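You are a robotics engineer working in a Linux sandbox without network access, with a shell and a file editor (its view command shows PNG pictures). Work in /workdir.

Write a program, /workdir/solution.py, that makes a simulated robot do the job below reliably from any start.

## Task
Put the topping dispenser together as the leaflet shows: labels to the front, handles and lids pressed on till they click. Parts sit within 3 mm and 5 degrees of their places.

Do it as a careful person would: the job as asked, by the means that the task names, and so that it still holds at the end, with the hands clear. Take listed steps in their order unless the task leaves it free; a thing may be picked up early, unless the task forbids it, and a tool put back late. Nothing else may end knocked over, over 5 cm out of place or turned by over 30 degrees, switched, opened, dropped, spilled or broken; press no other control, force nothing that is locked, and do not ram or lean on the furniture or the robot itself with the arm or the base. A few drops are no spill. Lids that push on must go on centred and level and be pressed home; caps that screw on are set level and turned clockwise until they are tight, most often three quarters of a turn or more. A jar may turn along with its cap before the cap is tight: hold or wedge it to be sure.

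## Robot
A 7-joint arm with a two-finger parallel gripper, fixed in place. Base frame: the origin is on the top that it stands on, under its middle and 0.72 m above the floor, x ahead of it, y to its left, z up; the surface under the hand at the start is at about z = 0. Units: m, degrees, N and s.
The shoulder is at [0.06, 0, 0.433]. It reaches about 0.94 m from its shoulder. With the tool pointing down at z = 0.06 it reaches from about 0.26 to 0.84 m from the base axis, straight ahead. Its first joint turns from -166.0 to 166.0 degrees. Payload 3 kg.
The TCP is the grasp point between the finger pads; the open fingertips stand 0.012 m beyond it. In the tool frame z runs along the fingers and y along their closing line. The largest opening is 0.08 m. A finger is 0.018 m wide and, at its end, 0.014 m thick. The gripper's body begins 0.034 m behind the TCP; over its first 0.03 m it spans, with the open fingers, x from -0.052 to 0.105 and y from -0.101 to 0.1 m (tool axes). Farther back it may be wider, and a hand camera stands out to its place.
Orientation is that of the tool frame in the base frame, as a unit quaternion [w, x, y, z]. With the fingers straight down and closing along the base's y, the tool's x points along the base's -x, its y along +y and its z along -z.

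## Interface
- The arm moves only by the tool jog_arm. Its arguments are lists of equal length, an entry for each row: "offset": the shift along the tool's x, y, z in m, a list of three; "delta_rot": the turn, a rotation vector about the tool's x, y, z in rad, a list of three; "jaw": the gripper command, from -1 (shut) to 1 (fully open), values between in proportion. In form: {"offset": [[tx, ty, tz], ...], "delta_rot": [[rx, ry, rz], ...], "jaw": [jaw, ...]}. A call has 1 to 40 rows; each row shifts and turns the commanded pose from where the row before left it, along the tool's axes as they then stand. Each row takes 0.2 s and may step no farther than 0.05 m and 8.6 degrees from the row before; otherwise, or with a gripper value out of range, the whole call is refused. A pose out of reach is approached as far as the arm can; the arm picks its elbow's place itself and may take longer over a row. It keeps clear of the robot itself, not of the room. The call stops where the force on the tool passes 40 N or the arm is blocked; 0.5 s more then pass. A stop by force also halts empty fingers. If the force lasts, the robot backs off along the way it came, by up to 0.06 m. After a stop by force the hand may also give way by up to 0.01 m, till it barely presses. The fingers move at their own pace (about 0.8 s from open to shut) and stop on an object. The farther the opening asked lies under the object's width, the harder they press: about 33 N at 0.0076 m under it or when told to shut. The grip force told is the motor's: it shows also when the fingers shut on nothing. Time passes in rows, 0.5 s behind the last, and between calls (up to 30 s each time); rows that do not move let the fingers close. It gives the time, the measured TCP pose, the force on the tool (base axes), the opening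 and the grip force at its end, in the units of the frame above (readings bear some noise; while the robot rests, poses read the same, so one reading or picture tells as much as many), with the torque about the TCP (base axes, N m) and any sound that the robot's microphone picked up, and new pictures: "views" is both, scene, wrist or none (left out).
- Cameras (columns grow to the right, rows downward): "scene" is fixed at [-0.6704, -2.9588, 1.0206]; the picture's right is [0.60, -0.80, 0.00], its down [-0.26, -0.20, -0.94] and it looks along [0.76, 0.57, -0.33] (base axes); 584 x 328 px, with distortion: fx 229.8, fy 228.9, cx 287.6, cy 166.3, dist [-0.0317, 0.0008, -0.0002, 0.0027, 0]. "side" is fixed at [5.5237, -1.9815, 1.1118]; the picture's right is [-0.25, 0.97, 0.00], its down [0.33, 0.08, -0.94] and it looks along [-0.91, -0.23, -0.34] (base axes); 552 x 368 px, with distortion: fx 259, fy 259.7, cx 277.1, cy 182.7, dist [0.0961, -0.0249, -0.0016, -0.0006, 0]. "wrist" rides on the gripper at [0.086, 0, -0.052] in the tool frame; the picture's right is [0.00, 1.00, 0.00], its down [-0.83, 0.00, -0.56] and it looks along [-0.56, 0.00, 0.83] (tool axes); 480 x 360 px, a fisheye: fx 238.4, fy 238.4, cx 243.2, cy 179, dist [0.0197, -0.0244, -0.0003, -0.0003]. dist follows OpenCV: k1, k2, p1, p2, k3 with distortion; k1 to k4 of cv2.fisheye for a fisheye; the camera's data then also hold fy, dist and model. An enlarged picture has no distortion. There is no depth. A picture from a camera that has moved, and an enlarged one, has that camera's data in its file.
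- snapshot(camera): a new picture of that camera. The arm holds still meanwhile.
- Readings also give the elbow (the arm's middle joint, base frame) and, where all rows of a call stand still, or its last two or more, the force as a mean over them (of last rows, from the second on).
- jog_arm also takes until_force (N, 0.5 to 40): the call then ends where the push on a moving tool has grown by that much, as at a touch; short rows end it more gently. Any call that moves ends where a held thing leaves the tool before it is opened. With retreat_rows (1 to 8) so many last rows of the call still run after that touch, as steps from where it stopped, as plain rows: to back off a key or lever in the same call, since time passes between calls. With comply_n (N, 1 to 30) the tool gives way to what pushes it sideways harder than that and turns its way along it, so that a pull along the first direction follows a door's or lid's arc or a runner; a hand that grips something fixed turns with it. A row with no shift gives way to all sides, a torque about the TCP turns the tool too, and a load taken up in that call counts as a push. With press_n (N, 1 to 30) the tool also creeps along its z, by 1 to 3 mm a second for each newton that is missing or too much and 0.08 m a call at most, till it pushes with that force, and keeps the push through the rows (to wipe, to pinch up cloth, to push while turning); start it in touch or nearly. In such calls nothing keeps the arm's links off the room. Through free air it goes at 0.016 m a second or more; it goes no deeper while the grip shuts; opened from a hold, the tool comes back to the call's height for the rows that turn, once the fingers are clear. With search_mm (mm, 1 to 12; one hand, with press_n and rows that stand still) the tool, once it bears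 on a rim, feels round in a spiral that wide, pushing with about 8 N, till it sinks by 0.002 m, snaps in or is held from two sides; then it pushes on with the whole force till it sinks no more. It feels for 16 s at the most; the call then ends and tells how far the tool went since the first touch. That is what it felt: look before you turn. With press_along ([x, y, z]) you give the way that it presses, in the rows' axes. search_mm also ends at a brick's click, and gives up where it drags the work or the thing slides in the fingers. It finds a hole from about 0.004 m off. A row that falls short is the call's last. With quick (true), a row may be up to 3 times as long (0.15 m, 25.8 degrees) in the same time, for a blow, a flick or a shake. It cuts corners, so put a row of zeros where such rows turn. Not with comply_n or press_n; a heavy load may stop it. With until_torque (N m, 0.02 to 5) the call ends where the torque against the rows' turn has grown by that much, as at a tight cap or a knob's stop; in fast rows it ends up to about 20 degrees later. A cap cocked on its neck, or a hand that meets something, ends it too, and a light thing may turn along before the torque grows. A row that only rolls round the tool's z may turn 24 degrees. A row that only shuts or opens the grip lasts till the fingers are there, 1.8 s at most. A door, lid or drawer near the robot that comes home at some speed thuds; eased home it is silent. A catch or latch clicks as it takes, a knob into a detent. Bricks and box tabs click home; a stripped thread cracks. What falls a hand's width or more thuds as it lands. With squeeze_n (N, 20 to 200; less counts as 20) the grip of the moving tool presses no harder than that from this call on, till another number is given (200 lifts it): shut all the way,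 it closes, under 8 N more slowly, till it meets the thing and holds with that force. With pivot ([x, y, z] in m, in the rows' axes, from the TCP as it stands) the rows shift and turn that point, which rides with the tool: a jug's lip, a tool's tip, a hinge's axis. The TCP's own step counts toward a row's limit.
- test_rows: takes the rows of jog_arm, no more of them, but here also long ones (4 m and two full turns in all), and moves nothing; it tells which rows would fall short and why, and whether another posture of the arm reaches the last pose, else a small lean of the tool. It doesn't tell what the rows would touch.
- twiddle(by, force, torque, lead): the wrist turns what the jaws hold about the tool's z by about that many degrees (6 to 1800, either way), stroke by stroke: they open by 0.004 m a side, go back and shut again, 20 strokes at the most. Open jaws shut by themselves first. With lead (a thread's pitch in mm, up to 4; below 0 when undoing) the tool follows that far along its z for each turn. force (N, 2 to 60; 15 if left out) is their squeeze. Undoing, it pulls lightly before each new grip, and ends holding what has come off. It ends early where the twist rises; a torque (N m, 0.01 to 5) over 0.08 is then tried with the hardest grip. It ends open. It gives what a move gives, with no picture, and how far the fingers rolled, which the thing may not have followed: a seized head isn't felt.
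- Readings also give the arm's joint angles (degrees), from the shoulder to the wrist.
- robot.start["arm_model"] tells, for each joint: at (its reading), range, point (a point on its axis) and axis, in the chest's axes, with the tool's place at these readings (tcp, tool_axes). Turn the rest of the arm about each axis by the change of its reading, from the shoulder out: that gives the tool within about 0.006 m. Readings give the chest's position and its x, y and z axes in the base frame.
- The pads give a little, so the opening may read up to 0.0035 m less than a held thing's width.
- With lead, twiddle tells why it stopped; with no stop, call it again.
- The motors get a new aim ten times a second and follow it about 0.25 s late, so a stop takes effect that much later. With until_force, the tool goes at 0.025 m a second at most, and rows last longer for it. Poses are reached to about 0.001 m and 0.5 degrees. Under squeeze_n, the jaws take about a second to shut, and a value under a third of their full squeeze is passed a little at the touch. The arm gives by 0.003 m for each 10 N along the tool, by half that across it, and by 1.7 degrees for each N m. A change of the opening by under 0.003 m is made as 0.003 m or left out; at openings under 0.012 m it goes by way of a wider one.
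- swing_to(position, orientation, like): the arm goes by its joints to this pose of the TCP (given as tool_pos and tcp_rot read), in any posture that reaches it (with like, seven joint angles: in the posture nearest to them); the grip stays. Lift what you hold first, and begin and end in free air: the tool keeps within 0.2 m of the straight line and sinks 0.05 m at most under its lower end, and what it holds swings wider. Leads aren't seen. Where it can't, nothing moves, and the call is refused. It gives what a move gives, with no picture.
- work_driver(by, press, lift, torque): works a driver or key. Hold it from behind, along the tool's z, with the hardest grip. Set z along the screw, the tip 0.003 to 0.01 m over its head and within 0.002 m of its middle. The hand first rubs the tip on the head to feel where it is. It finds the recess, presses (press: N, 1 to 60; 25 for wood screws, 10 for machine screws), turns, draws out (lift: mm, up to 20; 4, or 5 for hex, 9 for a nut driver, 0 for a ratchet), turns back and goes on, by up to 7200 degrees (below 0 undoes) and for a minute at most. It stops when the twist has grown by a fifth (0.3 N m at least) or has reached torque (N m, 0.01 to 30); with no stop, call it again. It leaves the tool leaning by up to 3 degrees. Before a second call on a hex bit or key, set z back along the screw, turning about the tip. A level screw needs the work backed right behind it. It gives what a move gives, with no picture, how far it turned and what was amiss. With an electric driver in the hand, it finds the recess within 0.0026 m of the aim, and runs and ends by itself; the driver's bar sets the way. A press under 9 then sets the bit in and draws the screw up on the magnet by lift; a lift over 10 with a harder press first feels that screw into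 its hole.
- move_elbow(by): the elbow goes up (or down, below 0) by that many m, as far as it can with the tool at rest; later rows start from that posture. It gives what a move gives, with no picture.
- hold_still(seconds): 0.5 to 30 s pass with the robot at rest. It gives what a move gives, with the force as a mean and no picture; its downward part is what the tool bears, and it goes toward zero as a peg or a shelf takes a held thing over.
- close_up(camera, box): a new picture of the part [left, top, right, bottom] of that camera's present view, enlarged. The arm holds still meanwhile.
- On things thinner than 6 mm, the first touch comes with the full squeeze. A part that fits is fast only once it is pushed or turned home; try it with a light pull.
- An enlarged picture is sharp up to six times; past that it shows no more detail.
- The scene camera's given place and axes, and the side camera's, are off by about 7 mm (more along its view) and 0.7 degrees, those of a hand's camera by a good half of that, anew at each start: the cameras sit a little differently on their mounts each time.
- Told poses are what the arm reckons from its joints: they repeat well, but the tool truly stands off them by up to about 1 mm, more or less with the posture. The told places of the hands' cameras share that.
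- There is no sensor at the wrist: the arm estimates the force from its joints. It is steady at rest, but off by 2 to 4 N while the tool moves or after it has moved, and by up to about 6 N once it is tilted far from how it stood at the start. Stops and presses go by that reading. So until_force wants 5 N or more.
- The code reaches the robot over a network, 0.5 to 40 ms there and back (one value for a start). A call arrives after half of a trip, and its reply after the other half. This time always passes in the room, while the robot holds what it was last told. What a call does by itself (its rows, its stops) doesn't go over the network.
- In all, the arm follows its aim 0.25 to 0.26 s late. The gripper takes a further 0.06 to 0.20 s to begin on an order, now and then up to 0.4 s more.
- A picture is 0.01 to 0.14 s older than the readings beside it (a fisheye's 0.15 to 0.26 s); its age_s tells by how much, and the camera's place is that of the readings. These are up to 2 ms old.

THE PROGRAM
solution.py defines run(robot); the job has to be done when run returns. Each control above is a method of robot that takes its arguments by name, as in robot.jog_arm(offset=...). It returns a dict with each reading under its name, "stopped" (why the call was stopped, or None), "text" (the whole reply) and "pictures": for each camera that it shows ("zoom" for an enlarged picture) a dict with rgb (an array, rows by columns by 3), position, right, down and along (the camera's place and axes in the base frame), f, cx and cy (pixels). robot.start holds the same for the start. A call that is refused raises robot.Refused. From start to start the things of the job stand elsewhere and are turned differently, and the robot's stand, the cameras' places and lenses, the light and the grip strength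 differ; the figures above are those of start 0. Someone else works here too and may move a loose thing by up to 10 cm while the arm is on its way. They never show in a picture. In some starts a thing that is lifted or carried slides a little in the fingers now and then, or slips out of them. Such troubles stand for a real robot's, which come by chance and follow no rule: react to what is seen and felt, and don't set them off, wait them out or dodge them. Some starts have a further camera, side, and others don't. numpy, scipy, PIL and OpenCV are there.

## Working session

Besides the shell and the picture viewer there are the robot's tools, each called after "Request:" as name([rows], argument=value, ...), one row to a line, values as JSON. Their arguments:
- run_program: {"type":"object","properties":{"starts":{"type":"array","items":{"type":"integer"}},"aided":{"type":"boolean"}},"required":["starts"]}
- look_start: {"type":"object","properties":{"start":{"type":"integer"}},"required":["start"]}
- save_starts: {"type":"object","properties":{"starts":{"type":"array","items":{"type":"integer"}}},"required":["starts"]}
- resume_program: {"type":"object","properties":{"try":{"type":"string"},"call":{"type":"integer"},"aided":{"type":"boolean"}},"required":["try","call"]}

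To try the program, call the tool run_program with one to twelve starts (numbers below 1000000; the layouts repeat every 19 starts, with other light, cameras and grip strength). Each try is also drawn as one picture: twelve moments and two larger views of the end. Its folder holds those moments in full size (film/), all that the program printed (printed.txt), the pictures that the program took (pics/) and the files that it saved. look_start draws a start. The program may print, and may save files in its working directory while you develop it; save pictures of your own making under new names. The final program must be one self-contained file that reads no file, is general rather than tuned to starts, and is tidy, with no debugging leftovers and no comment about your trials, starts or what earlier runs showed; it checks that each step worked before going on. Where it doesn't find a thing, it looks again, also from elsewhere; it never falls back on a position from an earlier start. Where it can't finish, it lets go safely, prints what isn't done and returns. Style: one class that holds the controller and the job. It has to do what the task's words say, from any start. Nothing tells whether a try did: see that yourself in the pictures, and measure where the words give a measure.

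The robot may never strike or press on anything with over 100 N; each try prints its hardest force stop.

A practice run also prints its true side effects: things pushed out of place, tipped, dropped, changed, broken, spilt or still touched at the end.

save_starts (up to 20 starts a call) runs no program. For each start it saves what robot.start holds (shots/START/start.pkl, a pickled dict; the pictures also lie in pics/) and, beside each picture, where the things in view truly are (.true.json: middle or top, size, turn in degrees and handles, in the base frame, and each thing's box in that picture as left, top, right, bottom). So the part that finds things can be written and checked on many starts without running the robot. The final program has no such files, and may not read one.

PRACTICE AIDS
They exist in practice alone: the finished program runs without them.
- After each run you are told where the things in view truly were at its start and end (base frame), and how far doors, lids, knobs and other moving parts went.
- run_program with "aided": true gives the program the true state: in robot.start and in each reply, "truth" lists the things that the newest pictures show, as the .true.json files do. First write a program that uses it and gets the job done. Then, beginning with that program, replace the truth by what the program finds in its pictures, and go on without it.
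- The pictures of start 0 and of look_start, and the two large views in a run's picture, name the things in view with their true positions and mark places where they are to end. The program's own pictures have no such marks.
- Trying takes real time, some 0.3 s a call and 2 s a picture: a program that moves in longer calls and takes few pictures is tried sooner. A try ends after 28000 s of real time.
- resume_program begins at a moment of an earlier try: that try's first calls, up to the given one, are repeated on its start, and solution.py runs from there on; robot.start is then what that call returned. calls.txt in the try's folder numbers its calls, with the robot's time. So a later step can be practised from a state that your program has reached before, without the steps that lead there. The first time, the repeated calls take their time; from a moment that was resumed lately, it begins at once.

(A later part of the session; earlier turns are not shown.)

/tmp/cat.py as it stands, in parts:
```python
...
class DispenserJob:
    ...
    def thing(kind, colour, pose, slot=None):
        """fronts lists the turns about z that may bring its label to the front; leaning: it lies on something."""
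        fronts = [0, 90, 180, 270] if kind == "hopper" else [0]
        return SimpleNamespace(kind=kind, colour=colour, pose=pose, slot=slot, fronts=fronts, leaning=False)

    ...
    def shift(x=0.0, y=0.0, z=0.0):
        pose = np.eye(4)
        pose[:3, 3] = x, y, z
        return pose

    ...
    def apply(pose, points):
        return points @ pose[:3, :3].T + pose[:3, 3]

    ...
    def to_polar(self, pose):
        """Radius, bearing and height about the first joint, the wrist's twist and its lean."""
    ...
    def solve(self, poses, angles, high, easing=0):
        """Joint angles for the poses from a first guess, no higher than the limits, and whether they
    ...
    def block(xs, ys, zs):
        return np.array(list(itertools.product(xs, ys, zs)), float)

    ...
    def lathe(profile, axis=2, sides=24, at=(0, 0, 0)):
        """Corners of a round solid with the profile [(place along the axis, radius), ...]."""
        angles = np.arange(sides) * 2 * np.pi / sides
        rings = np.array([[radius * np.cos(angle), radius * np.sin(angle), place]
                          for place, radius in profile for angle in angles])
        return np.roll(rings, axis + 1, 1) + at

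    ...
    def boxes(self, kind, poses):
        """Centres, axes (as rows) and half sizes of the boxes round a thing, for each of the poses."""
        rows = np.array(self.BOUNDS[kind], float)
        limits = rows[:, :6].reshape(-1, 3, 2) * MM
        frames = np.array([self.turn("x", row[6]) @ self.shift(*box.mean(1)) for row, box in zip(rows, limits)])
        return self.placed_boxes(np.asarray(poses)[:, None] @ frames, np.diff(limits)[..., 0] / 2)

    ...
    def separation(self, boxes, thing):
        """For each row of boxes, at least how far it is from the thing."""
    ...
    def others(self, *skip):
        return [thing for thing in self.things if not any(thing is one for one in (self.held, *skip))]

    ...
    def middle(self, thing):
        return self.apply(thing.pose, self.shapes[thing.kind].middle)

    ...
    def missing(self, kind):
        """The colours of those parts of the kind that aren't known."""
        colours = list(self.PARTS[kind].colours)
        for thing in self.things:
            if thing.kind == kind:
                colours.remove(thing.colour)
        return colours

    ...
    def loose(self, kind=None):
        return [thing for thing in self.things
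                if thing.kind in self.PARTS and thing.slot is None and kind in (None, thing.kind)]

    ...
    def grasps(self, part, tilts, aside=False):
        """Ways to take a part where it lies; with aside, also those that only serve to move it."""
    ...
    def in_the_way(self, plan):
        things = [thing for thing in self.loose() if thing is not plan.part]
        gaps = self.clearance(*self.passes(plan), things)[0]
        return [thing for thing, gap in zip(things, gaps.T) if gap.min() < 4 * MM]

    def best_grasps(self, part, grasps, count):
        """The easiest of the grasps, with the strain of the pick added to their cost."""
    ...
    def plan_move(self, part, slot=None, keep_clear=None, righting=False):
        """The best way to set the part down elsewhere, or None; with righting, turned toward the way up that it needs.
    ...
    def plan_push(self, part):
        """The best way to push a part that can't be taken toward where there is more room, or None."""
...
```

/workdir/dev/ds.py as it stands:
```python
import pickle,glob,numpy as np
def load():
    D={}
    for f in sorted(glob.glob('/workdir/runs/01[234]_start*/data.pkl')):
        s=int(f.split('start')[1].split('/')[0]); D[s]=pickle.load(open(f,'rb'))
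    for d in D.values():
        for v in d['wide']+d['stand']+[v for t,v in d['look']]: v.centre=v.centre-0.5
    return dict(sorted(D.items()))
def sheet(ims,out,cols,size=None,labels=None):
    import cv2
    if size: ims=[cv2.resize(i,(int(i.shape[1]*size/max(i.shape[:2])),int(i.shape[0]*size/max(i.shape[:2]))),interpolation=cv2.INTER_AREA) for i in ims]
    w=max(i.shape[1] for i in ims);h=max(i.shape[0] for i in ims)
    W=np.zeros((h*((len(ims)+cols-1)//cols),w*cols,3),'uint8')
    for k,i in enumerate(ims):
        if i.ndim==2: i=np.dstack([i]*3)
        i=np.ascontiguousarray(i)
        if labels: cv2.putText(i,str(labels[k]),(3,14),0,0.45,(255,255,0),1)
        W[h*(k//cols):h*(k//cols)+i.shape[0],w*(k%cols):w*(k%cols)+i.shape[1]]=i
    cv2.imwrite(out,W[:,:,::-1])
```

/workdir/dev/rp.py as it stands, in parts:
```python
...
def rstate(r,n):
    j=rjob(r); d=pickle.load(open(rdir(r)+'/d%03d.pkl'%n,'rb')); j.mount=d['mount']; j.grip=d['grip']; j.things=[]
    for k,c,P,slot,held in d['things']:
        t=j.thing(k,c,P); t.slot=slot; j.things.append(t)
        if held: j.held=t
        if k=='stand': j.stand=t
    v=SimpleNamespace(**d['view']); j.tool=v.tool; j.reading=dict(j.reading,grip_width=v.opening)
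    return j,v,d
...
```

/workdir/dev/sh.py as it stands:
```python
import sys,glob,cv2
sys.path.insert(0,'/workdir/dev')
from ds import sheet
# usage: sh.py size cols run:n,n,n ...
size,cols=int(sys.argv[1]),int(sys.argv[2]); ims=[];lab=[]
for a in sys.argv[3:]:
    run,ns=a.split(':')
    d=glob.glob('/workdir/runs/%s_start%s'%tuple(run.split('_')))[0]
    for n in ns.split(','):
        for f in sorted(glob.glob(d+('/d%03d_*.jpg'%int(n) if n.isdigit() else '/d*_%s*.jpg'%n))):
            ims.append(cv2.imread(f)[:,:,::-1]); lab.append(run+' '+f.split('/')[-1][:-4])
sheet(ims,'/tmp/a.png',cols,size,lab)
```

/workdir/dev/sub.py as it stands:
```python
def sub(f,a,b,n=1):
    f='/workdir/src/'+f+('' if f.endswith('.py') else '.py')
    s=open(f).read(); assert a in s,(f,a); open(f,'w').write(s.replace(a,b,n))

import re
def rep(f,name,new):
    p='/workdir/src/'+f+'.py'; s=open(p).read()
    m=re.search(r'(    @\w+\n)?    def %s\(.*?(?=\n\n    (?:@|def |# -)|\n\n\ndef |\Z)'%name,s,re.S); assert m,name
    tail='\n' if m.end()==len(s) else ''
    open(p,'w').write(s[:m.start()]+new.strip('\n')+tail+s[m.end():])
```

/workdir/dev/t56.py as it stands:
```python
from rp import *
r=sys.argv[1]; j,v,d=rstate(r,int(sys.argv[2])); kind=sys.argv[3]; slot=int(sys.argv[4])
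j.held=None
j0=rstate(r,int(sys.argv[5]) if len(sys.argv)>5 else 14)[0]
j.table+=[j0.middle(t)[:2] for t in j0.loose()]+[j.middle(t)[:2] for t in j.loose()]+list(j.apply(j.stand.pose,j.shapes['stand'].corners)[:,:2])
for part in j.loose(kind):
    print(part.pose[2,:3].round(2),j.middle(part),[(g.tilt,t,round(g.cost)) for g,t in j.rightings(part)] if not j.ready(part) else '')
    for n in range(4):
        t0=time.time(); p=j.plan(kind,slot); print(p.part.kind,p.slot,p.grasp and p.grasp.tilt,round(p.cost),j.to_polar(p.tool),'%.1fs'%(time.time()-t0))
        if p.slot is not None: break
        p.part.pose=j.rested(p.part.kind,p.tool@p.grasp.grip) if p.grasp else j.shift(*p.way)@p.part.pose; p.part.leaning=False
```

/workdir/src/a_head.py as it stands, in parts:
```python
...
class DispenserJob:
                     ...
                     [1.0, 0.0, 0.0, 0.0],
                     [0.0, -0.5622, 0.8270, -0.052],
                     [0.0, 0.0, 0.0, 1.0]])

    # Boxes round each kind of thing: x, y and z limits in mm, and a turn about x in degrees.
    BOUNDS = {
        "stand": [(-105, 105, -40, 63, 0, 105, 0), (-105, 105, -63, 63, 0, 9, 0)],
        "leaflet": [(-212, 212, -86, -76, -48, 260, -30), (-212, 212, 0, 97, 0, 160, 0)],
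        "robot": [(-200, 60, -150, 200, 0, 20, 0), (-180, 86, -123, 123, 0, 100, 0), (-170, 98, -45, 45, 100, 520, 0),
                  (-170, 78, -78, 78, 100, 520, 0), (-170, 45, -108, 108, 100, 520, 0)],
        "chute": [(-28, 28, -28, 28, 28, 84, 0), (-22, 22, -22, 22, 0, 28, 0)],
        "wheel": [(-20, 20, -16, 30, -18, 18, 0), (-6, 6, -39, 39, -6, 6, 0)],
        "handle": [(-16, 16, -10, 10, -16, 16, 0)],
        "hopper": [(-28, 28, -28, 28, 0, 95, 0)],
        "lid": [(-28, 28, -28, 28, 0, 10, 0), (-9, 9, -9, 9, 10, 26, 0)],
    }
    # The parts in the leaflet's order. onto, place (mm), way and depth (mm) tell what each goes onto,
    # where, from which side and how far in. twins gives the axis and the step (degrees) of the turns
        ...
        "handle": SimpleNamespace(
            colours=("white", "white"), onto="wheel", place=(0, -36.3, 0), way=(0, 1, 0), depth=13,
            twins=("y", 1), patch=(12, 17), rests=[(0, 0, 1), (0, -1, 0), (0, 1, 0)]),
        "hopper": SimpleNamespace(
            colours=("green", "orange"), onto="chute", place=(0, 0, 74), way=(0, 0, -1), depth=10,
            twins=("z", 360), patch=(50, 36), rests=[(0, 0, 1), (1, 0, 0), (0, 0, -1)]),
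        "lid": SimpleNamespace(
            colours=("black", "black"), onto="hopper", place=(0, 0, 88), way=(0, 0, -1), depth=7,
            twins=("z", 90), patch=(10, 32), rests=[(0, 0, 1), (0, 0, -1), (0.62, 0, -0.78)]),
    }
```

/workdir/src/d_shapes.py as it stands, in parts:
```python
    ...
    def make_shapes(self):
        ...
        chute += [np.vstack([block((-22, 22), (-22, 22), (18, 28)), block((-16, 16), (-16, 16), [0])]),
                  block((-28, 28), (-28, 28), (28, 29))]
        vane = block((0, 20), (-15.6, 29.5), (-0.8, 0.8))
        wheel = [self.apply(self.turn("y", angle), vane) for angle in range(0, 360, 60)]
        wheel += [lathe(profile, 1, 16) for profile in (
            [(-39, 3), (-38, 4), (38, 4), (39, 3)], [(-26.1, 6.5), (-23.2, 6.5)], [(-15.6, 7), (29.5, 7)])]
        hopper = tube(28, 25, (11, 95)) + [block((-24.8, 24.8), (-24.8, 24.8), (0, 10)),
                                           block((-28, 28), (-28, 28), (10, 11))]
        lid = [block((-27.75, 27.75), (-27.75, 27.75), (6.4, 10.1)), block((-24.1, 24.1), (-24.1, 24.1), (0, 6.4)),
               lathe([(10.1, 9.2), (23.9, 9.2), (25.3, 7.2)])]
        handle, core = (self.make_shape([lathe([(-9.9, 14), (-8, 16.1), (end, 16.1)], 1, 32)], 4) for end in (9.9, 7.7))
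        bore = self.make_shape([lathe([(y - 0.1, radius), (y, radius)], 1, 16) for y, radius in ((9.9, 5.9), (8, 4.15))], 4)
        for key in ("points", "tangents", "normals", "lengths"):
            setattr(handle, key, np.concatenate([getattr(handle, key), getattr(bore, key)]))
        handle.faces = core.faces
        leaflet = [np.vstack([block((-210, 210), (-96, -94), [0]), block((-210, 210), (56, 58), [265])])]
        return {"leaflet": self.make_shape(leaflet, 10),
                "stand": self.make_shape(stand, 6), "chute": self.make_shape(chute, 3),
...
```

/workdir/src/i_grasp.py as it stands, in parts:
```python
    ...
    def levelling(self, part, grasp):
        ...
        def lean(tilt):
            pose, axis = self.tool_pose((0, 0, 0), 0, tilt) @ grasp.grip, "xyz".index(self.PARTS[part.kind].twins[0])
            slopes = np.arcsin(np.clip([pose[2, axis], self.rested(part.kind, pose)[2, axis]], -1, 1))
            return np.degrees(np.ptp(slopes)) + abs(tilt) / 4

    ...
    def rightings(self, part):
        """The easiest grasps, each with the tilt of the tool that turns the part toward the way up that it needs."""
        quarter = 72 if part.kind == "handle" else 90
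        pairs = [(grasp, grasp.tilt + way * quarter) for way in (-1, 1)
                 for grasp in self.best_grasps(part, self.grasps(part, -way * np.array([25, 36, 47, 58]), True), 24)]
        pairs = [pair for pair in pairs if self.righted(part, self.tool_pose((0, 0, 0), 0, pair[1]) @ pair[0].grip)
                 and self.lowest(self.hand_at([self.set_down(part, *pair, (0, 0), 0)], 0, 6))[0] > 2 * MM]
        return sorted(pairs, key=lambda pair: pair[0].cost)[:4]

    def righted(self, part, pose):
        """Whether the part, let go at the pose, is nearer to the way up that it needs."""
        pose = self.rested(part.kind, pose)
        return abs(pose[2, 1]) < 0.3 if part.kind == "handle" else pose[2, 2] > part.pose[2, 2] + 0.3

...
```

View /tmp/a.png

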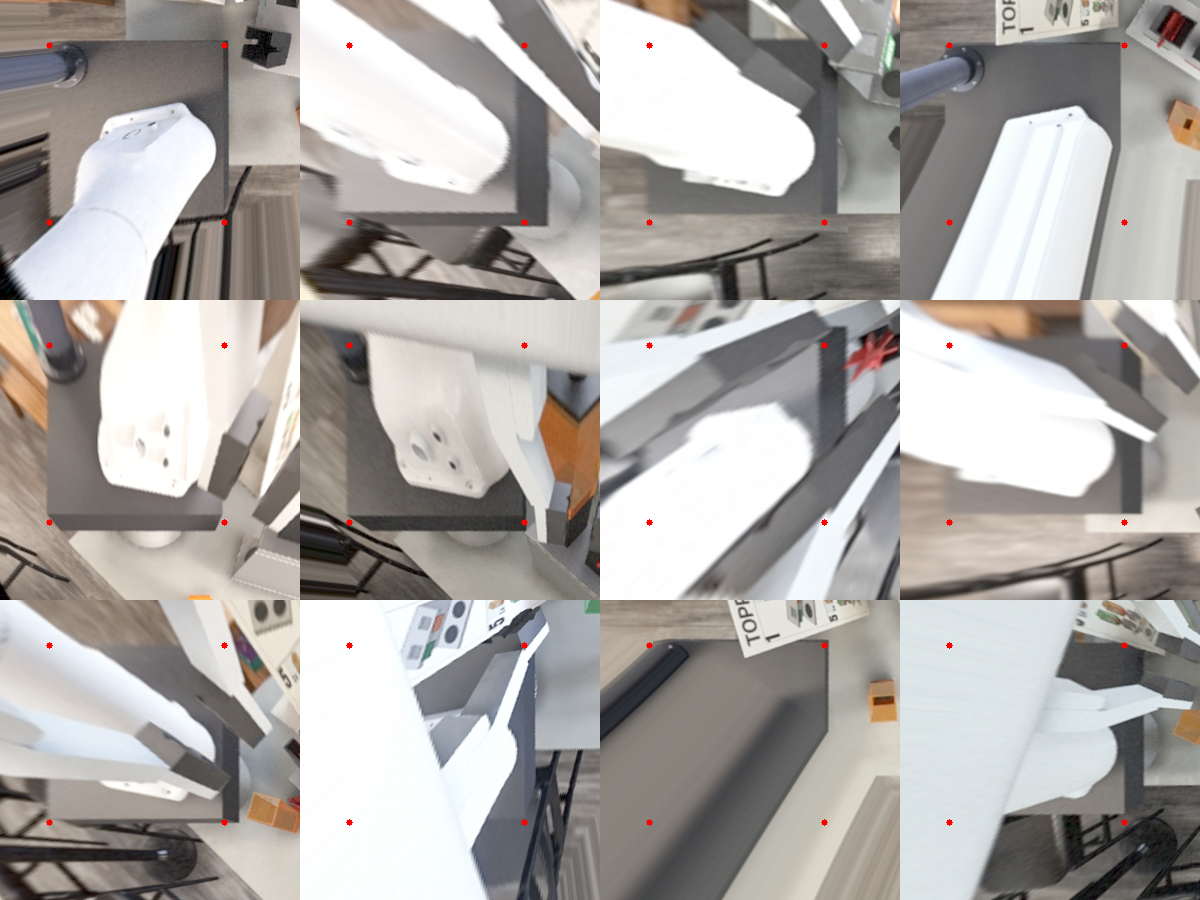

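```bash
cd /workdir && python3 - <<'EOF'
import sys; sys.path.insert(0,'/workdir/dev')
from sub import *
sub('a_head','''        "robot": [(-200, 60, -150, 200, 0, 20, 0), (-180, 86, -123, 123, 0, 100, 0), (-170, 98, -45, 45, 100, 520, 0),
                  (-170, 78, -78, 78, 100, 520, 0), (-170, 45, -108, 108, 100, 520, 0)],''','''        "robot": [(-260, 88, -126, 216, 0, 101, 0), (-255, -185, 130, 200, 100, 900, 0),
                  (-170, 98, -45, 45, 100, 520, 0), (-170, 78, -78, 78, 100, 520, 0), (-170, 45, -108, 108, 100, 520, 0)],''')
EOF
export OMP_NUM_THREADS=1; awk '$2>920 && $2<1030' runs/032_start20/log.txt | grep -v "pic" | cut -c6-150;  python3 dev/sh.py 330 4 032_20:73,74,76,77
```

```text
 923 study lid 0.582 1.00
 931 leaning 0.473 0.842 [-6.10 -5.30 24.50 -151.00 8.30 -34.30]
 931 study lid 0.742 1.00
 931 found lid black 0.909 [0.217 -0.364 0.013] T[0.4 1.30 -1.70] y-0.1 t145
 931 PLAN lid 0 lid move -20 60.17 [0.422 -14.24 0.019 14.24 0 16.00]
 947 look lid 0.869 [0.4 0.3 0.9 -2.00 2.20 -0] T[0.4 1.20 -1.10] y-0.2 t145
 959 look lid 0.82 [0.9 0.9 0.2 0.7 -0.4 0.8] T[1.30 2.30 -0.8] y0.6 t145
 961 width 0.0551 [0.26 -1.58 0.07]
 962 creep (62 [4.00 9.00 14.00 19.00 23.00 27.00 28.00 28.00 28.00 28.00 25.00 22.00 19.00 14.00 9.00 4.00])
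 966 hop True True [-96.00 8.00 33.00 156.00 20.00 20.00 -119.00] [-70.00 2.00 10.00 157.00 25.00 24.00 -119.00]
 973 hop True True [-62.00 -18.00 36.00 160.00 15.00 38.00 -55.00] [-37.00 -11.00 11.00 159.00 -1.00 35.00 -39.00]
 981 grip lid 0.695 [-0.1 0.1 0.2 -0 -0.1 0.2] 0.791 [0.5 -0 1.30 -0.2 -3.80 -0.1] T[0.1 0.1 -1.30] y-0.2 t178
 986 put lid [-0 0.3 -0.4 -0.2 0.1 -0.1] [-0.22 -0.58 -0.06]
 991 PLAN lid 0 lid move 0 1829.59 [0.421 -14.29 0.017 134.29 0 0]
1001 look lid 0.854 [-0 0 -0.9 0 0 -0] T[-0 0.3 -1.20] y-0.1 t180
1007 look lid 0.677 [0.1 3.00 -0.7 0 0 -0.2] T[0.1 3.30 -1.00] y-0.3 t180
1009 width 0.0551 [0.84 0.83 0.97]
1011 creep (8 [3.00 4.00])
1014 grip lid 0.819 [-0.5 -0 1.70 -0.3 -0.7 -0.5] 0.815 [-0.5 -0 1.70 -0.3 -0.8 -0.6] T[-0.4 0.9 -1.30] y0.5 t180
1020 put lid [0.5 0.2 -1.60 -0.3 -0.3 -0] [0.98 -0.32 0.31]
1025 PLAN lid 0 lid move 0 1829.47 [0.421 -14.29 0.017 134.29 0 0]
```

View /tmp/a.png

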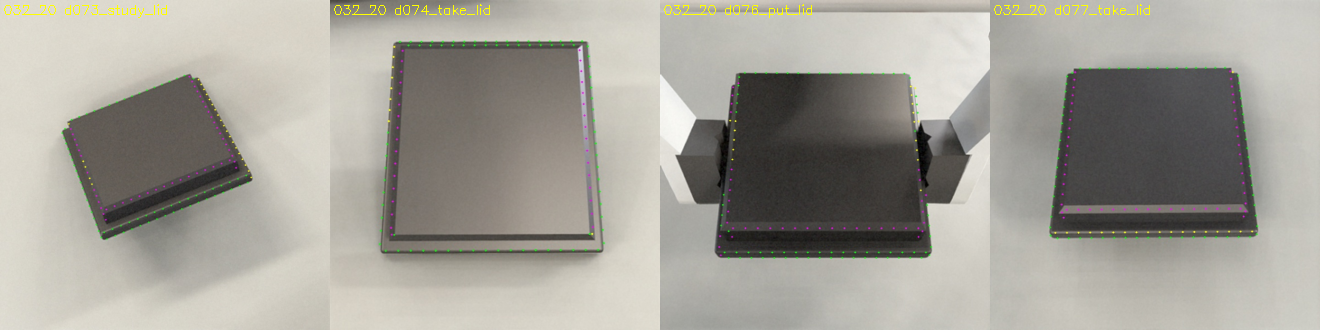

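```bash
cd /workdir && python3 - <<'EOF'
import sys; sys.path.insert(0,'/workdir/dev')
from sub import *
sub('a_head','(0.62, 0, -0.78)','(0.58, 0, -0.815)')
sub('d_shapes','''        lid = [block((-27.75, 27.75), (-27.75, 27.75), (6.4, 10.1)), block((-24.1, 24.1), (-24.1, 24.1), (0, 6.4)),
               lathe([(10.1, 9.2), (23.9, 9.2), (25.3, 7.2)])]''','''        lid = [block((-27.75, 27.75), (-27.75, 27.75), (6.4, 10.1)), lathe([(10.1, 9.2), (23.9, 9.2), (25.3, 7.2)]),
               np.vstack([block((-24.7, 24.7), (-24.7, 24.7), (1.5, 6.4)), block((-23.2, 23.2), (-23.2, 23.2), [0])])]''')
sub('i_grasp','''        quarter = 72 if part.kind == "handle" else 90
        pairs = [(grasp, grasp.tilt + way * quarter) for way in (-1, 1)
''','''        swing = 72 if part.kind == "handle" else 36 if part.kind == "lid" and part.pose[2, 2] < -0.95 else 90
        pairs = [(grasp, grasp.tilt + way * swing) for way in (-1, 1)
''')
sub('i_grasp','part.pose[2, 2] + 0.3','part.pose[2, 2] + 0.15')
sub('i_grasp','+ abs(tilt) / 4','+ abs(tilt - grasp.tilt) / 4')
EOF
export OMP_NUM_THREADS=1; python3 dev/t56.py 032_20 77 lid 0;  awk '$2>348 && $2<480' runs/032_start25/log.txt | grep "PLAN\|found\|ERROR" | cut -c6-150; cat > dev/t59.py <<'EOF'
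from rp import *
r=sys.argv[1]; j,v,d=rstate(r,int(sys.argv[2])); kind=d['items'][0][0]; j.held=None
j0=rstate(r,14)[0]
part=j.thing(kind,j.missing(kind)[0],d['items'][0][1]); j.things.append(part); part.leaning=len(sys.argv)>3
j.table+=[j0.middle(t)[:2] for t in j0.loose()]+[j.middle(t)[:2] for t in j.loose()]+list(j.apply(j.stand.pose,j.shapes['stand'].corners)[:,:2])
print('loc',(np.linalg.solve(j.stand.pose,j.shift(*j.middle(part)))[:3,3]*1000).round(),'axes',np.linalg.solve(j.stand.pose,part.pose)[:3,:3].T.round(2).tolist(),j.to_polar(j.shift(*j.middle(part))@j.DOWN)[:2])
b=j.boxes(kind,[part.pose]); print([(t.kind,round(j.separation(b,t)[0]*1000)) for t in j.others(part) if j.separation(b,t)[0]<0.08])
print([(g.tilt,round(g.cost)) for g in j.best_grasps(part,j.grasps(part,range(-40,61,10),True),6)])
j.log=lambda *a:print(a[1:],end=' ') if a[0]=='shove' else 0
p=j.plan_move(part) or j.plan_push(part); print()
for n in range(3):
    print(p and (p.part.kind,p.grasp and p.grasp.tilt,p.cost)); 
    if not p: break
    bl=j.in_the_way(p); print([t.kind for t in bl])
    if not bl: break
    print([(g.tilt,round(g.cost)) for g in j.best_grasps(bl[0],j.grasps(bl[0],range(-40,61,10),True),6)])
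    p=j.plan_move(bl[0],keep_clear=p) or j.plan_push(bl[0])
EOF
python3 dev/t59.py 032_25 36; python3 dev/t59.py 032_27 21 L; python3 dev/sh.py 330 4 032_25:36 032_27:19,20,21
```

```text
[-0.  0. -1.] [ 0.47 -0.1   0.01] [(np.int64(25), np.int64(-11), 33), (np.int64(25), np.int64(-11), 33), (np.int64(25), np.int64(-11), 38), (np.int64(25), np.int64(-11), 38)]
lid None 25 386 [  0.46  -8.54   0.02 -51.46   0.   -11.  ] 1.3s
lid None -25 91 [  0.44 -13.78   0.04  13.78   0.    65.  ] 1.1s
lid 0 0 23 [  0.33 -42.4    0.26  29.83   0.     0.  ] 0.8s
 370 found wheel red 0.741 [0.26 -0.069 0.018] T[0.9 -0.5 0] y0.4 t90
 370 PLAN wheel 1 wheel move 0 123.24 [0.521 -7.29 0.018 -52.71 0 0]
 415 PLAN wheel 1 wheel fit 20 75.81 [0.254 -1.55 0.134 144.10 30.57 18.11]
 472 ERROR wheel 0 there is no way to take a wheel and fit it
loc [-107.  -74.   36.] axes [[0.28, 0.9, 0.34], [0.1, 0.33, -0.94], [-0.96, 0.29, 0.0]] [ 0.46 71.71]
[('stand', -3), ('leaflet', -5)]
[]
(270, 125, np.float64(30.73482770750826)) (285, 125, np.float64(23.30115087541998)) (300, 125, np.float64(16.884861615163302)) (315, 125, np.float64(16.88486161516236)) (330, 123, np.float64(16.88486161516319)) (345, 128, np.float64(16.88486161516338)) 
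('chute', None, np.float64(-277.24178458678864))
[]Traceback (most recent call last):
  File "/workdir/dev/t59.py", line 4, in <module>
    part=j.thing(kind,j.missing(kind)[0],d['items'][0][1]); j.things.append(part); part.leaning=len(sys.argv)>3
                      ~~~~~~~~~~~~~~~^^^
IndexError: list index out of range
```

View /tmp/a.png

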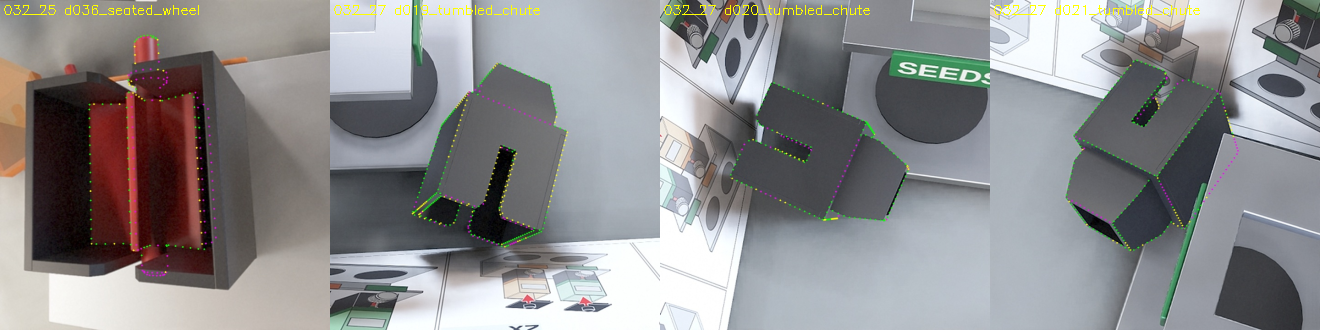

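```bash
cd /workdir; ls; wc -l src/*
```

```text
bak
dev
pics
runs
shots
solution.py
src
start0
    66 src/a_head.py
    39 src/b_init.py
   227 src/c_geom.py
   119 src/d_shapes.py
   120 src/e_fit.py
   197 src/f_find.py
   310 src/g_plan.py
   414 src/h_look.py
   324 src/i_grasp.py
   262 src/j_act.py
  2078 total
```

```bash
cd /workdir; cp -r src bak/src_ctx9; cat src/a_head* src/b_init* src/c_geom*
```

```text
"""Assembles the topping dispenser with one arm and its wrist camera."""
import itertools
from types import SimpleNamespace

import cv2
import numpy as np
from scipy import ndimage
from scipy.sparse.csgraph import dijkstra
from scipy.spatial import ConvexHull
from scipy.spatial.distance import cdist
from scipy.spatial.transform import Rotation

MM = 0.001


class DispenserJob:
    """Controller and job. Poses are 4x4 matrices in the base frame, in metres and degrees."""

    CELL = 0.004
    CREEP = 0.015
    BLOCKED = 150
    PLAY = 2.2 * MM
    GIVE = 0.3 * MM
    SIDES = ("left", "right")
    ROUNDS = ((0.36, 0), (0.46, -20), (0.3, 20))
    DOWN = np.diag([-1.0, 1.0, -1.0, 1.0])
    LENS = np.array([[0.0, -0.8270, -0.5622, 0.086],
                     [1.0, 0.0, 0.0, 0.0],
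                     [0.0, -0.5622, 0.8270, -0.052],
                     [0.0, 0.0, 0.0, 1.0]])

    # Boxes round each kind of thing: x, y and z limits in mm, and a turn about x in degrees.
    BOUNDS = {
        "stand": [(-105, 105, -40, 63, 0, 105, 0), (-105, 105, -63, 63, 0, 9, 0)],
        "leaflet": [(-212, 212, -86, -76, -48, 260, -30), (-212, 212, 0, 97, 0, 160, 0)],
        "robot": [(-260, 88, -126, 216, 0, 101, 0), (-255, -185, 130, 200, 100, 900, 0),
                  (-170, 98, -45, 45, 100, 520, 0), (-170, 78, -78, 78, 100, 520, 0), (-170, 45, -108, 108, 100, 520, 0)],
        "chute": [(-28, 28, -28, 28, 28, 84, 0), (-22, 22, -22, 22, 0, 28, 0)],
        "wheel": [(-20, 20, -16, 30, -18, 18, 0), (-6, 6, -39, 39, -6, 6, 0)],
        "handle": [(-16, 16, -10, 10, -16, 16, 0)],
        "hopper": [(-28, 28, -28, 28, 0, 95, 0)],
        "lid": [(-28, 28, -28, 28, 0, 10, 0), (-9, 9, -9, 9, 10, 26, 0)],
    }
    # The parts in the leaflet's order. onto, place (mm), way and depth (mm) tell what each goes onto,
    # where, from which side and how far in. twins gives the axis and the step (degrees) of the turns
    # that leave it the same. patch is the height and radius (mm) of its patch of colour. rests lists
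    # which of its directions may point up on the table: the first as it is to be fitted.
    PARTS = {
        "chute": SimpleNamespace(
            colours=("black", "black"), onto="stand", place=(0, 2.65, 77), way=(0, 0, -1), depth=28,
            twins=("z", 180), patch=(48, 34),
            rests=[(0, 0, 1), (1, 0, 0), (0, 1, 0), (0, 0, -1), (0.945, 0, 0.326), (0, 0.945, 0.326)]),
        "wheel": SimpleNamespace(
            colours=("red", "red"), onto="chute", place=(0, -7, 53), way=(0, 0, -1), depth=49,
            twins=("y", 1), patch=(18, 24), rests=[(0, 0, 1)]),
        "handle": SimpleNamespace(
            colours=("white", "white"), onto="wheel", place=(0, -36.3, 0), way=(0, 1, 0), depth=13,
            twins=("y", 1), patch=(12, 17), rests=[(0, 0, 1), (0, -1, 0), (0, 1, 0)]),
        "hopper": SimpleNamespace(
            colours=("green", "orange"), onto="chute", place=(0, 0, 74), way=(0, 0, -1), depth=10,
            twins=("z", 360), patch=(50, 36), rests=[(0, 0, 1), (1, 0, 0), (0, 0, -1)]),
        "lid": SimpleNamespace(
            colours=("black", "black"), onto="hopper", place=(0, 0, 88), way=(0, 0, -1), depth=7,
            twins=("z", 90), patch=(10, 32), rests=[(0, 0, 1), (0, 0, -1), (0.58, 0, -0.815)]),
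    }

    def __init__(self, robot):
        self.robot = robot
        self.heard = ""
        self.jaw = 1.0
        self.note(robot.start)
        arm = robot.start["arm_model"]
        chest = np.array(robot.start["chest position"])
        self.joint_points = np.array(arm["point"]) + chest
        self.joint_axes = np.array(arm["axis"]) / np.linalg.norm(arm["axis"], axis=1, keepdims=True)
        self.joint_zero = np.radians(arm["at"])
        self.joint_range = np.radians(np.array(arm["range"]) + (1, -1))
        self.tool_zero = self.tool.copy()
        self.shoulder = self.joint_points[1]
        self.wide = self.read_picture(robot.start["pictures"]["wrist"])
        self.mount = np.eye(4)

        self.shapes = self.make_shapes()
        self.stand = self.thing("stand", None, self.shift(z=-1.0))
        self.stand_known = False
        self.things = [self.thing("robot", None, self.shift(*self.shoulder[:2])), self.stand]
        self.held = None
        self.grip = None
        self.width = 0.0
        self.refuge = None
        self.returns = 0
        self.rounds = itertools.cycle(self.ROUNDS)
        self.colours = self.PARTS["hopper"].colours
        self.table = list(self.block((-0.05, 0.05), (-0.05, 0.05), [0])[:, :2])
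        self.lost = None
        self.searches = len(self.ROUNDS)
        self.failed = []
        self.random = np.random.default_rng(0)

    @staticmethod
    def thing(kind, colour, pose, slot=None):
        """fronts lists the turns about z that may bring its label to the front; leaning: it lies on something."""
        fronts = [0, 90, 180, 270] if kind == "hopper" else [0]
        return SimpleNamespace(kind=kind, colour=colour, pose=pose, slot=slot, fronts=fronts, leaning=False)

    # ------------------------------------------------------------------ poses

    @staticmethod
    def shift(x=0.0, y=0.0, z=0.0):
        pose = np.eye(4)
        pose[:3, 3] = x, y, z
        return pose

    @staticmethod
    def turn(axis, degrees):
        pose = np.eye(4)
        pose[:3, :3] = Rotation.from_euler(axis, degrees, degrees=True).as_matrix()
        return pose

    @staticmethod
    def screw(step):
        """The pose given by a shift and a rotation vector."""
        pose = np.eye(4)
        pose[:3, :3] = Rotation.from_rotvec(step[3:]).as_matrix()
        pose[:3, 3] = step[:3]
        return pose

    @staticmethod
    def between(a, b):
        """The shift and rotation vector that lead from a to b, in the axes of a."""
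        step = np.linalg.solve(a, b)
        return np.r_[step[:3, 3], Rotation.from_matrix(step[:3, :3]).as_rotvec()]

    @classmethod
    def gap(cls, a, b):
        """Distance and angle between two poses."""
        step = cls.between(a, b)
        return np.linalg.norm(step[:3]), np.degrees(np.linalg.norm(step[3:]))

    @staticmethod
    def apply(pose, points):
        return points @ pose[:3, :3].T + pose[:3, 3]

    def tool_pose(self, place, yaw, tilt=0.0):
        """Fingers down, the camera looking toward yaw; a positive tilt lifts the camera's side."""
        return self.shift(*place) @ self.turn("z", yaw) @ self.DOWN @ self.turn("y", tilt)

    def to_polar(self, pose):
        """Radius, bearing and height about the first joint, the wrist's twist and its lean."""
        x, y = pose[:2, 3] - self.shoulder[:2]
        bearing = np.degrees(np.arctan2(y, x))
        upright = Rotation.from_matrix((pose @ self.DOWN)[:3, :3])
        quat = upright.as_quat()
        yaw = np.degrees(2 * np.arctan2(quat[2], quat[3]))
        lean = (Rotation.from_euler("z", -yaw, degrees=True) * upright).as_rotvec(degrees=True)
        twist = (yaw - bearing + 135) % 360 - 135
        return np.array([np.hypot(x, y), bearing, pose[2, 3], twist, lean[0], lean[1]])

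    def from_polar(self, polar):
        radius, bearing, height, twist, lean_x, lean_y = polar
        lean = self.screw(np.radians([0, 0, 0, lean_x, lean_y, 0]))
        return (self.shift(*self.shoulder[:2], height) @ self.turn("z", bearing)
                @ self.shift(radius) @ self.turn("z", twist) @ lean @ self.DOWN)

    # ------------------------------------------------------------- kinematics

    def forward(self, angles):
        """Tool poses, joint points and joint axes for rows of joint angles in radians."""
        frame = np.tile(np.eye(4), (len(angles), 1, 1))
        points, axes = [], []
        for point, axis, change in zip(self.joint_points, self.joint_axes,
                                       (angles - self.joint_zero).T):
            points.append(frame[:, :3, :3] @ point + frame[:, :3, 3])
            axes.append(frame[:, :3, :3] @ axis)
            joint = np.tile(np.eye(4), (len(angles), 1, 1))
            joint[:, :3, :3] = Rotation.from_rotvec(change[:, None] * axis).as_matrix()
            joint[:, :3, 3] = point - joint[:, :3, :3] @ point
            frame = frame @ joint
        return frame @ self.tool_zero, np.stack(points, 1), np.stack(axes, 1)

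    def solve(self, poses, angles, high, easing=0):
        """Joint angles for the poses from a first guess, no higher than the limits, and whether they
        reach them. In the first rounds, as many as easing tells, the elbow is brought up."""
        low, damping, rounds = self.joint_range[:, 0], (4e-4 if easing else 4e-5), (easing + 10 if easing else 40)
        for index in range(rounds):
            angles = np.clip(angles, low, high)
            tool, points, axes = self.forward(angles)
            turn = poses[:, :3, :3] @ tool[:, :3, :3].transpose(0, 2, 1)
            error = np.c_[poses[:, :3, 3] - tool[:, :3, 3], 0.3 * Rotation.from_matrix(turn).as_rotvec()]
            jacobian = np.concatenate([np.cross(axes, tool[:, None, :3, 3] - points), 0.3 * axes], 2)
            jacobian[np.where(np.einsum("nij,nj->ni", jacobian, error) > 0, angles >= high, angles <= low)] = 0
            inverse = jacobian @ np.linalg.inv(jacobian.transpose(0, 2, 1) @ jacobian + damping * np.eye(6))
            ease = -0.3 * angles * [0, 0, 1, 0, 1, 0, 0] * (index < easing)
            step = np.einsum("nij,nj->ni", inverse, error - np.einsum("nij,ni->nj", jacobian, ease)) + ease
            angles = angles + step * 0.25 / np.abs(step).max(1, keepdims=True).clip(0.25)
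        return np.clip(angles, low, high), np.linalg.norm(error, axis=1) < MM

    def postures(self, poses):
        """Elbow-up joint angles for the poses, and the room left to the limits: in degrees, below 0 if out of reach.

        Close to the robot the elbow has to swing out to a side, which does as much as bending it a little more.
        """
        def room_of(rows, reached, bend):
            gaps = np.minimum(rows - low, high - rows) * [1, 1, 1, 1, 1, 1, 0.5]
            gaps[:, 3] = np.minimum(2 * (farther[3] - bend), bend - np.radians(35))
            gaps[:, 4] = np.radians(108) - np.abs(rows[:, 4])
            return np.where(reached & (rows[:, 1] > np.radians(-65)), np.degrees(gaps.min(1)), -1.0)

        poses = np.array(poses)
        polar = np.array([self.to_polar(pose) for pose in poses])
        guess = np.radians(np.tile([0.0, 15, 0, 125, 0, 40, 0], (len(poses), 1)))
        guess[:, 0], guess[:, 6] = np.radians([polar[:, 1], -polar[:, 3]])
        low, high = self.joint_range.T
        farther = high + np.radians([0, 0, 0, 6.5, 0, 0, 0])
        upright, reached = self.solve(poses, guess, farther, 25)
        bent = np.flatnonzero(reached & (upright[:, 3] > high[3]))
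        angles, room = upright.copy(), room_of(upright, reached, upright[:, 3])
        room[bent] = -1
        for side in (1, -1) if len(bent) else ():
            swung, reached = self.solve(poses[bent], upright[bent] + side * np.array([-0.1, 0, 0.1, 0, 0.05, 0, 0]), high)
            more = room_of(swung, reached, upright[bent, 3])
            better = more > room[bent]
            angles[bent[better]], room[bent[better]] = swung[better], more[better]
        return angles.clip(low, high), room

    def nearby(self, poses):
        """Joint angles for the poses that follow on from the present ones, a step nearer to elbow-up,
        and whether they reach them."""
        change = self.postures(poses)[0] - self.angles
        change *= 0.45 / np.abs(change).max(1, keepdims=True).clip(0.45)
        return self.solve(np.array(poses), self.angles + change, self.joint_range[:, 1])

    # ----------------------------------------------------------------- motion

    def note(self, reply):
        """Takes in the readings of a reply."""
        w, x, y, z = reply["tcp_rot"]
        self.reading = reply
        self.tool = self.shift(*reply["tool_pos"])
        self.tool[:3, :3] = Rotation.from_quat([x, y, z, w]).as_matrix()
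        self.angles = np.radians(reply["joint angles"])
        self.force = np.array(reply.get("mean force", reply["wrist_force"]))
        self.heard += str(reply.get("heard", ""))
        if "heard" in reply["text"] or reply["stopped"]: self.log("  *", reply.get("heard"), str(reply["stopped"])[:90], self.force)  #D

    def rows(self, path):
        """The rows that lead from the first of the poses through the others."""
        steps = np.array([self.between(a, b) for a, b in zip(path, path[1:])])
        return {"offset": steps[:, :3].tolist(), "delta_rot": steps[:, 3:].tolist(), "jaw": [self.jaw] * len(steps)}

    def jog(self, path, rest=0, **options):
        """Runs through the poses and then rests for some rows. False if the arm was stopped or fell short."""
        path = [self.tool, *path]
        path += path[-1:] * rest
        for first in range(0, len(path) - 1, 40):
            batch = path[first:first + 41]
            self.note(self.robot.jog_arm(**self.rows(batch), **options))
            if self.reading["stopped"] or self.gap(self.tool, batch[-1])[0] > 0.02:
                if not self.reading["stopped"]: self.log("SHORT", self.gap(self.tool, batch[-1]), self.to_polar(self.tool), self.reading["text"][:200])  #D
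                return False
        return True

    def move(self, path, rest=0):
        """Like jog, but a stop is an error."""
        arrived = self.jog(path, rest)
        if self.reading["stopped"]:
            raise RuntimeError("the arm was stopped")
        return arrived

    def line(self, start, goal, step=0.02):
        distance, angle = self.gap(start, goal)
        count = int(max(distance / step, angle / 6)) + 1
        whole = self.between(start, goal)
        return [start @ self.screw(whole * (index + 1) / count) for index in range(count)]

    def settle(self, goal, within=0.3 * MM):
        """Steps to the goal until the readings agree with it."""
        for _ in range(4):
            distance, angle = self.gap(self.tool, goal)
            if distance < within and angle < 0.15 + within * 200:
                return True
            self.move(self.line(self.tool, goal), rest=3)
        return self.gap(self.tool, goal)[0] < within + MM

    def set_jaw(self, opening):
        """Opens or shuts the fingers to an opening in metres."""
        self.jaw = float(np.clip(opening / 0.04 - 1, -1, 1))
        self.jog([], rest=4)

    # --------------------------------------------------------------- pictures

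    def read_picture(self, picture):
        pose = self.shift(*picture["position"])
        axes = np.column_stack([picture["right"], picture["down"], picture["along"]])
        pose[:3, :3] = Rotation.from_matrix(axes).as_matrix()
        return SimpleNamespace(rgb=picture["rgb"], told=pose, f=picture["f"],
                               centre=np.array([picture["cx"], picture["cy"]]) - 0.5,
                               dist=picture["dist"] if picture.get("model") == "fisheye" else None,
                               tool=self.tool.copy(), opening=self.reading["grip_width"])

    def snapshot(self):
        return self.read_picture(self.robot.snapshot(camera="wrist")["pictures"]["wrist"])

    def close_up(self, points):
        """An enlarged picture that holds the points."""
        wide = SimpleNamespace(**{**vars(self.wide), "told": self.tool @ self.LENS})
        pixels = self.project(wide, points)
        size = np.array(self.wide.rgb.shape[1::-1])
        low, high = np.clip(pixels.min(0), 0, size), np.clip(pixels.max(0), 0, size)
        half = np.clip((high - low) / 2, 38, 150)
        middle = np.clip((low + high) / 2, half, size - half)
        box = [int(value) for value in (*(middle - half), *(middle + half))]
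        return self.coarser(self.read_picture(self.robot.close_up(camera="wrist", box=box)["pictures"]["zoom"]), points)

    def coarser(self, view, points):
        """The view with no more pixels for each millimetre than the shapes are true to."""
        factor = 4.0 / MM * np.linalg.norm(points.mean(0) - self.eye(view)) / view.f
        if factor < 0.95:
            view.rgb = cv2.resize(view.rgb, None, fx=factor, fy=factor, interpolation=cv2.INTER_AREA)
            view.f, view.centre = view.f * factor, (view.centre + 0.5) * factor - 0.5
        return view

    def project(self, view, points):
        camera = view.told @ self.mount
        local = (points - camera[:3, 3]) @ camera[:3, :3]
        if view.dist is None:
            return view.centre + view.f * local[..., :2] / np.maximum(local[..., 2:], 1e-3)
        radius = np.linalg.norm(local[..., :2], axis=-1, keepdims=True) + 1e-9
        angle = np.minimum(np.arctan2(radius, local[..., 2:]), 1.4)
        bent = angle * np.polyval([*view.dist[::-1], 1], angle ** 2)
        return view.centre + view.f * bent * local[..., :2] / radius
```

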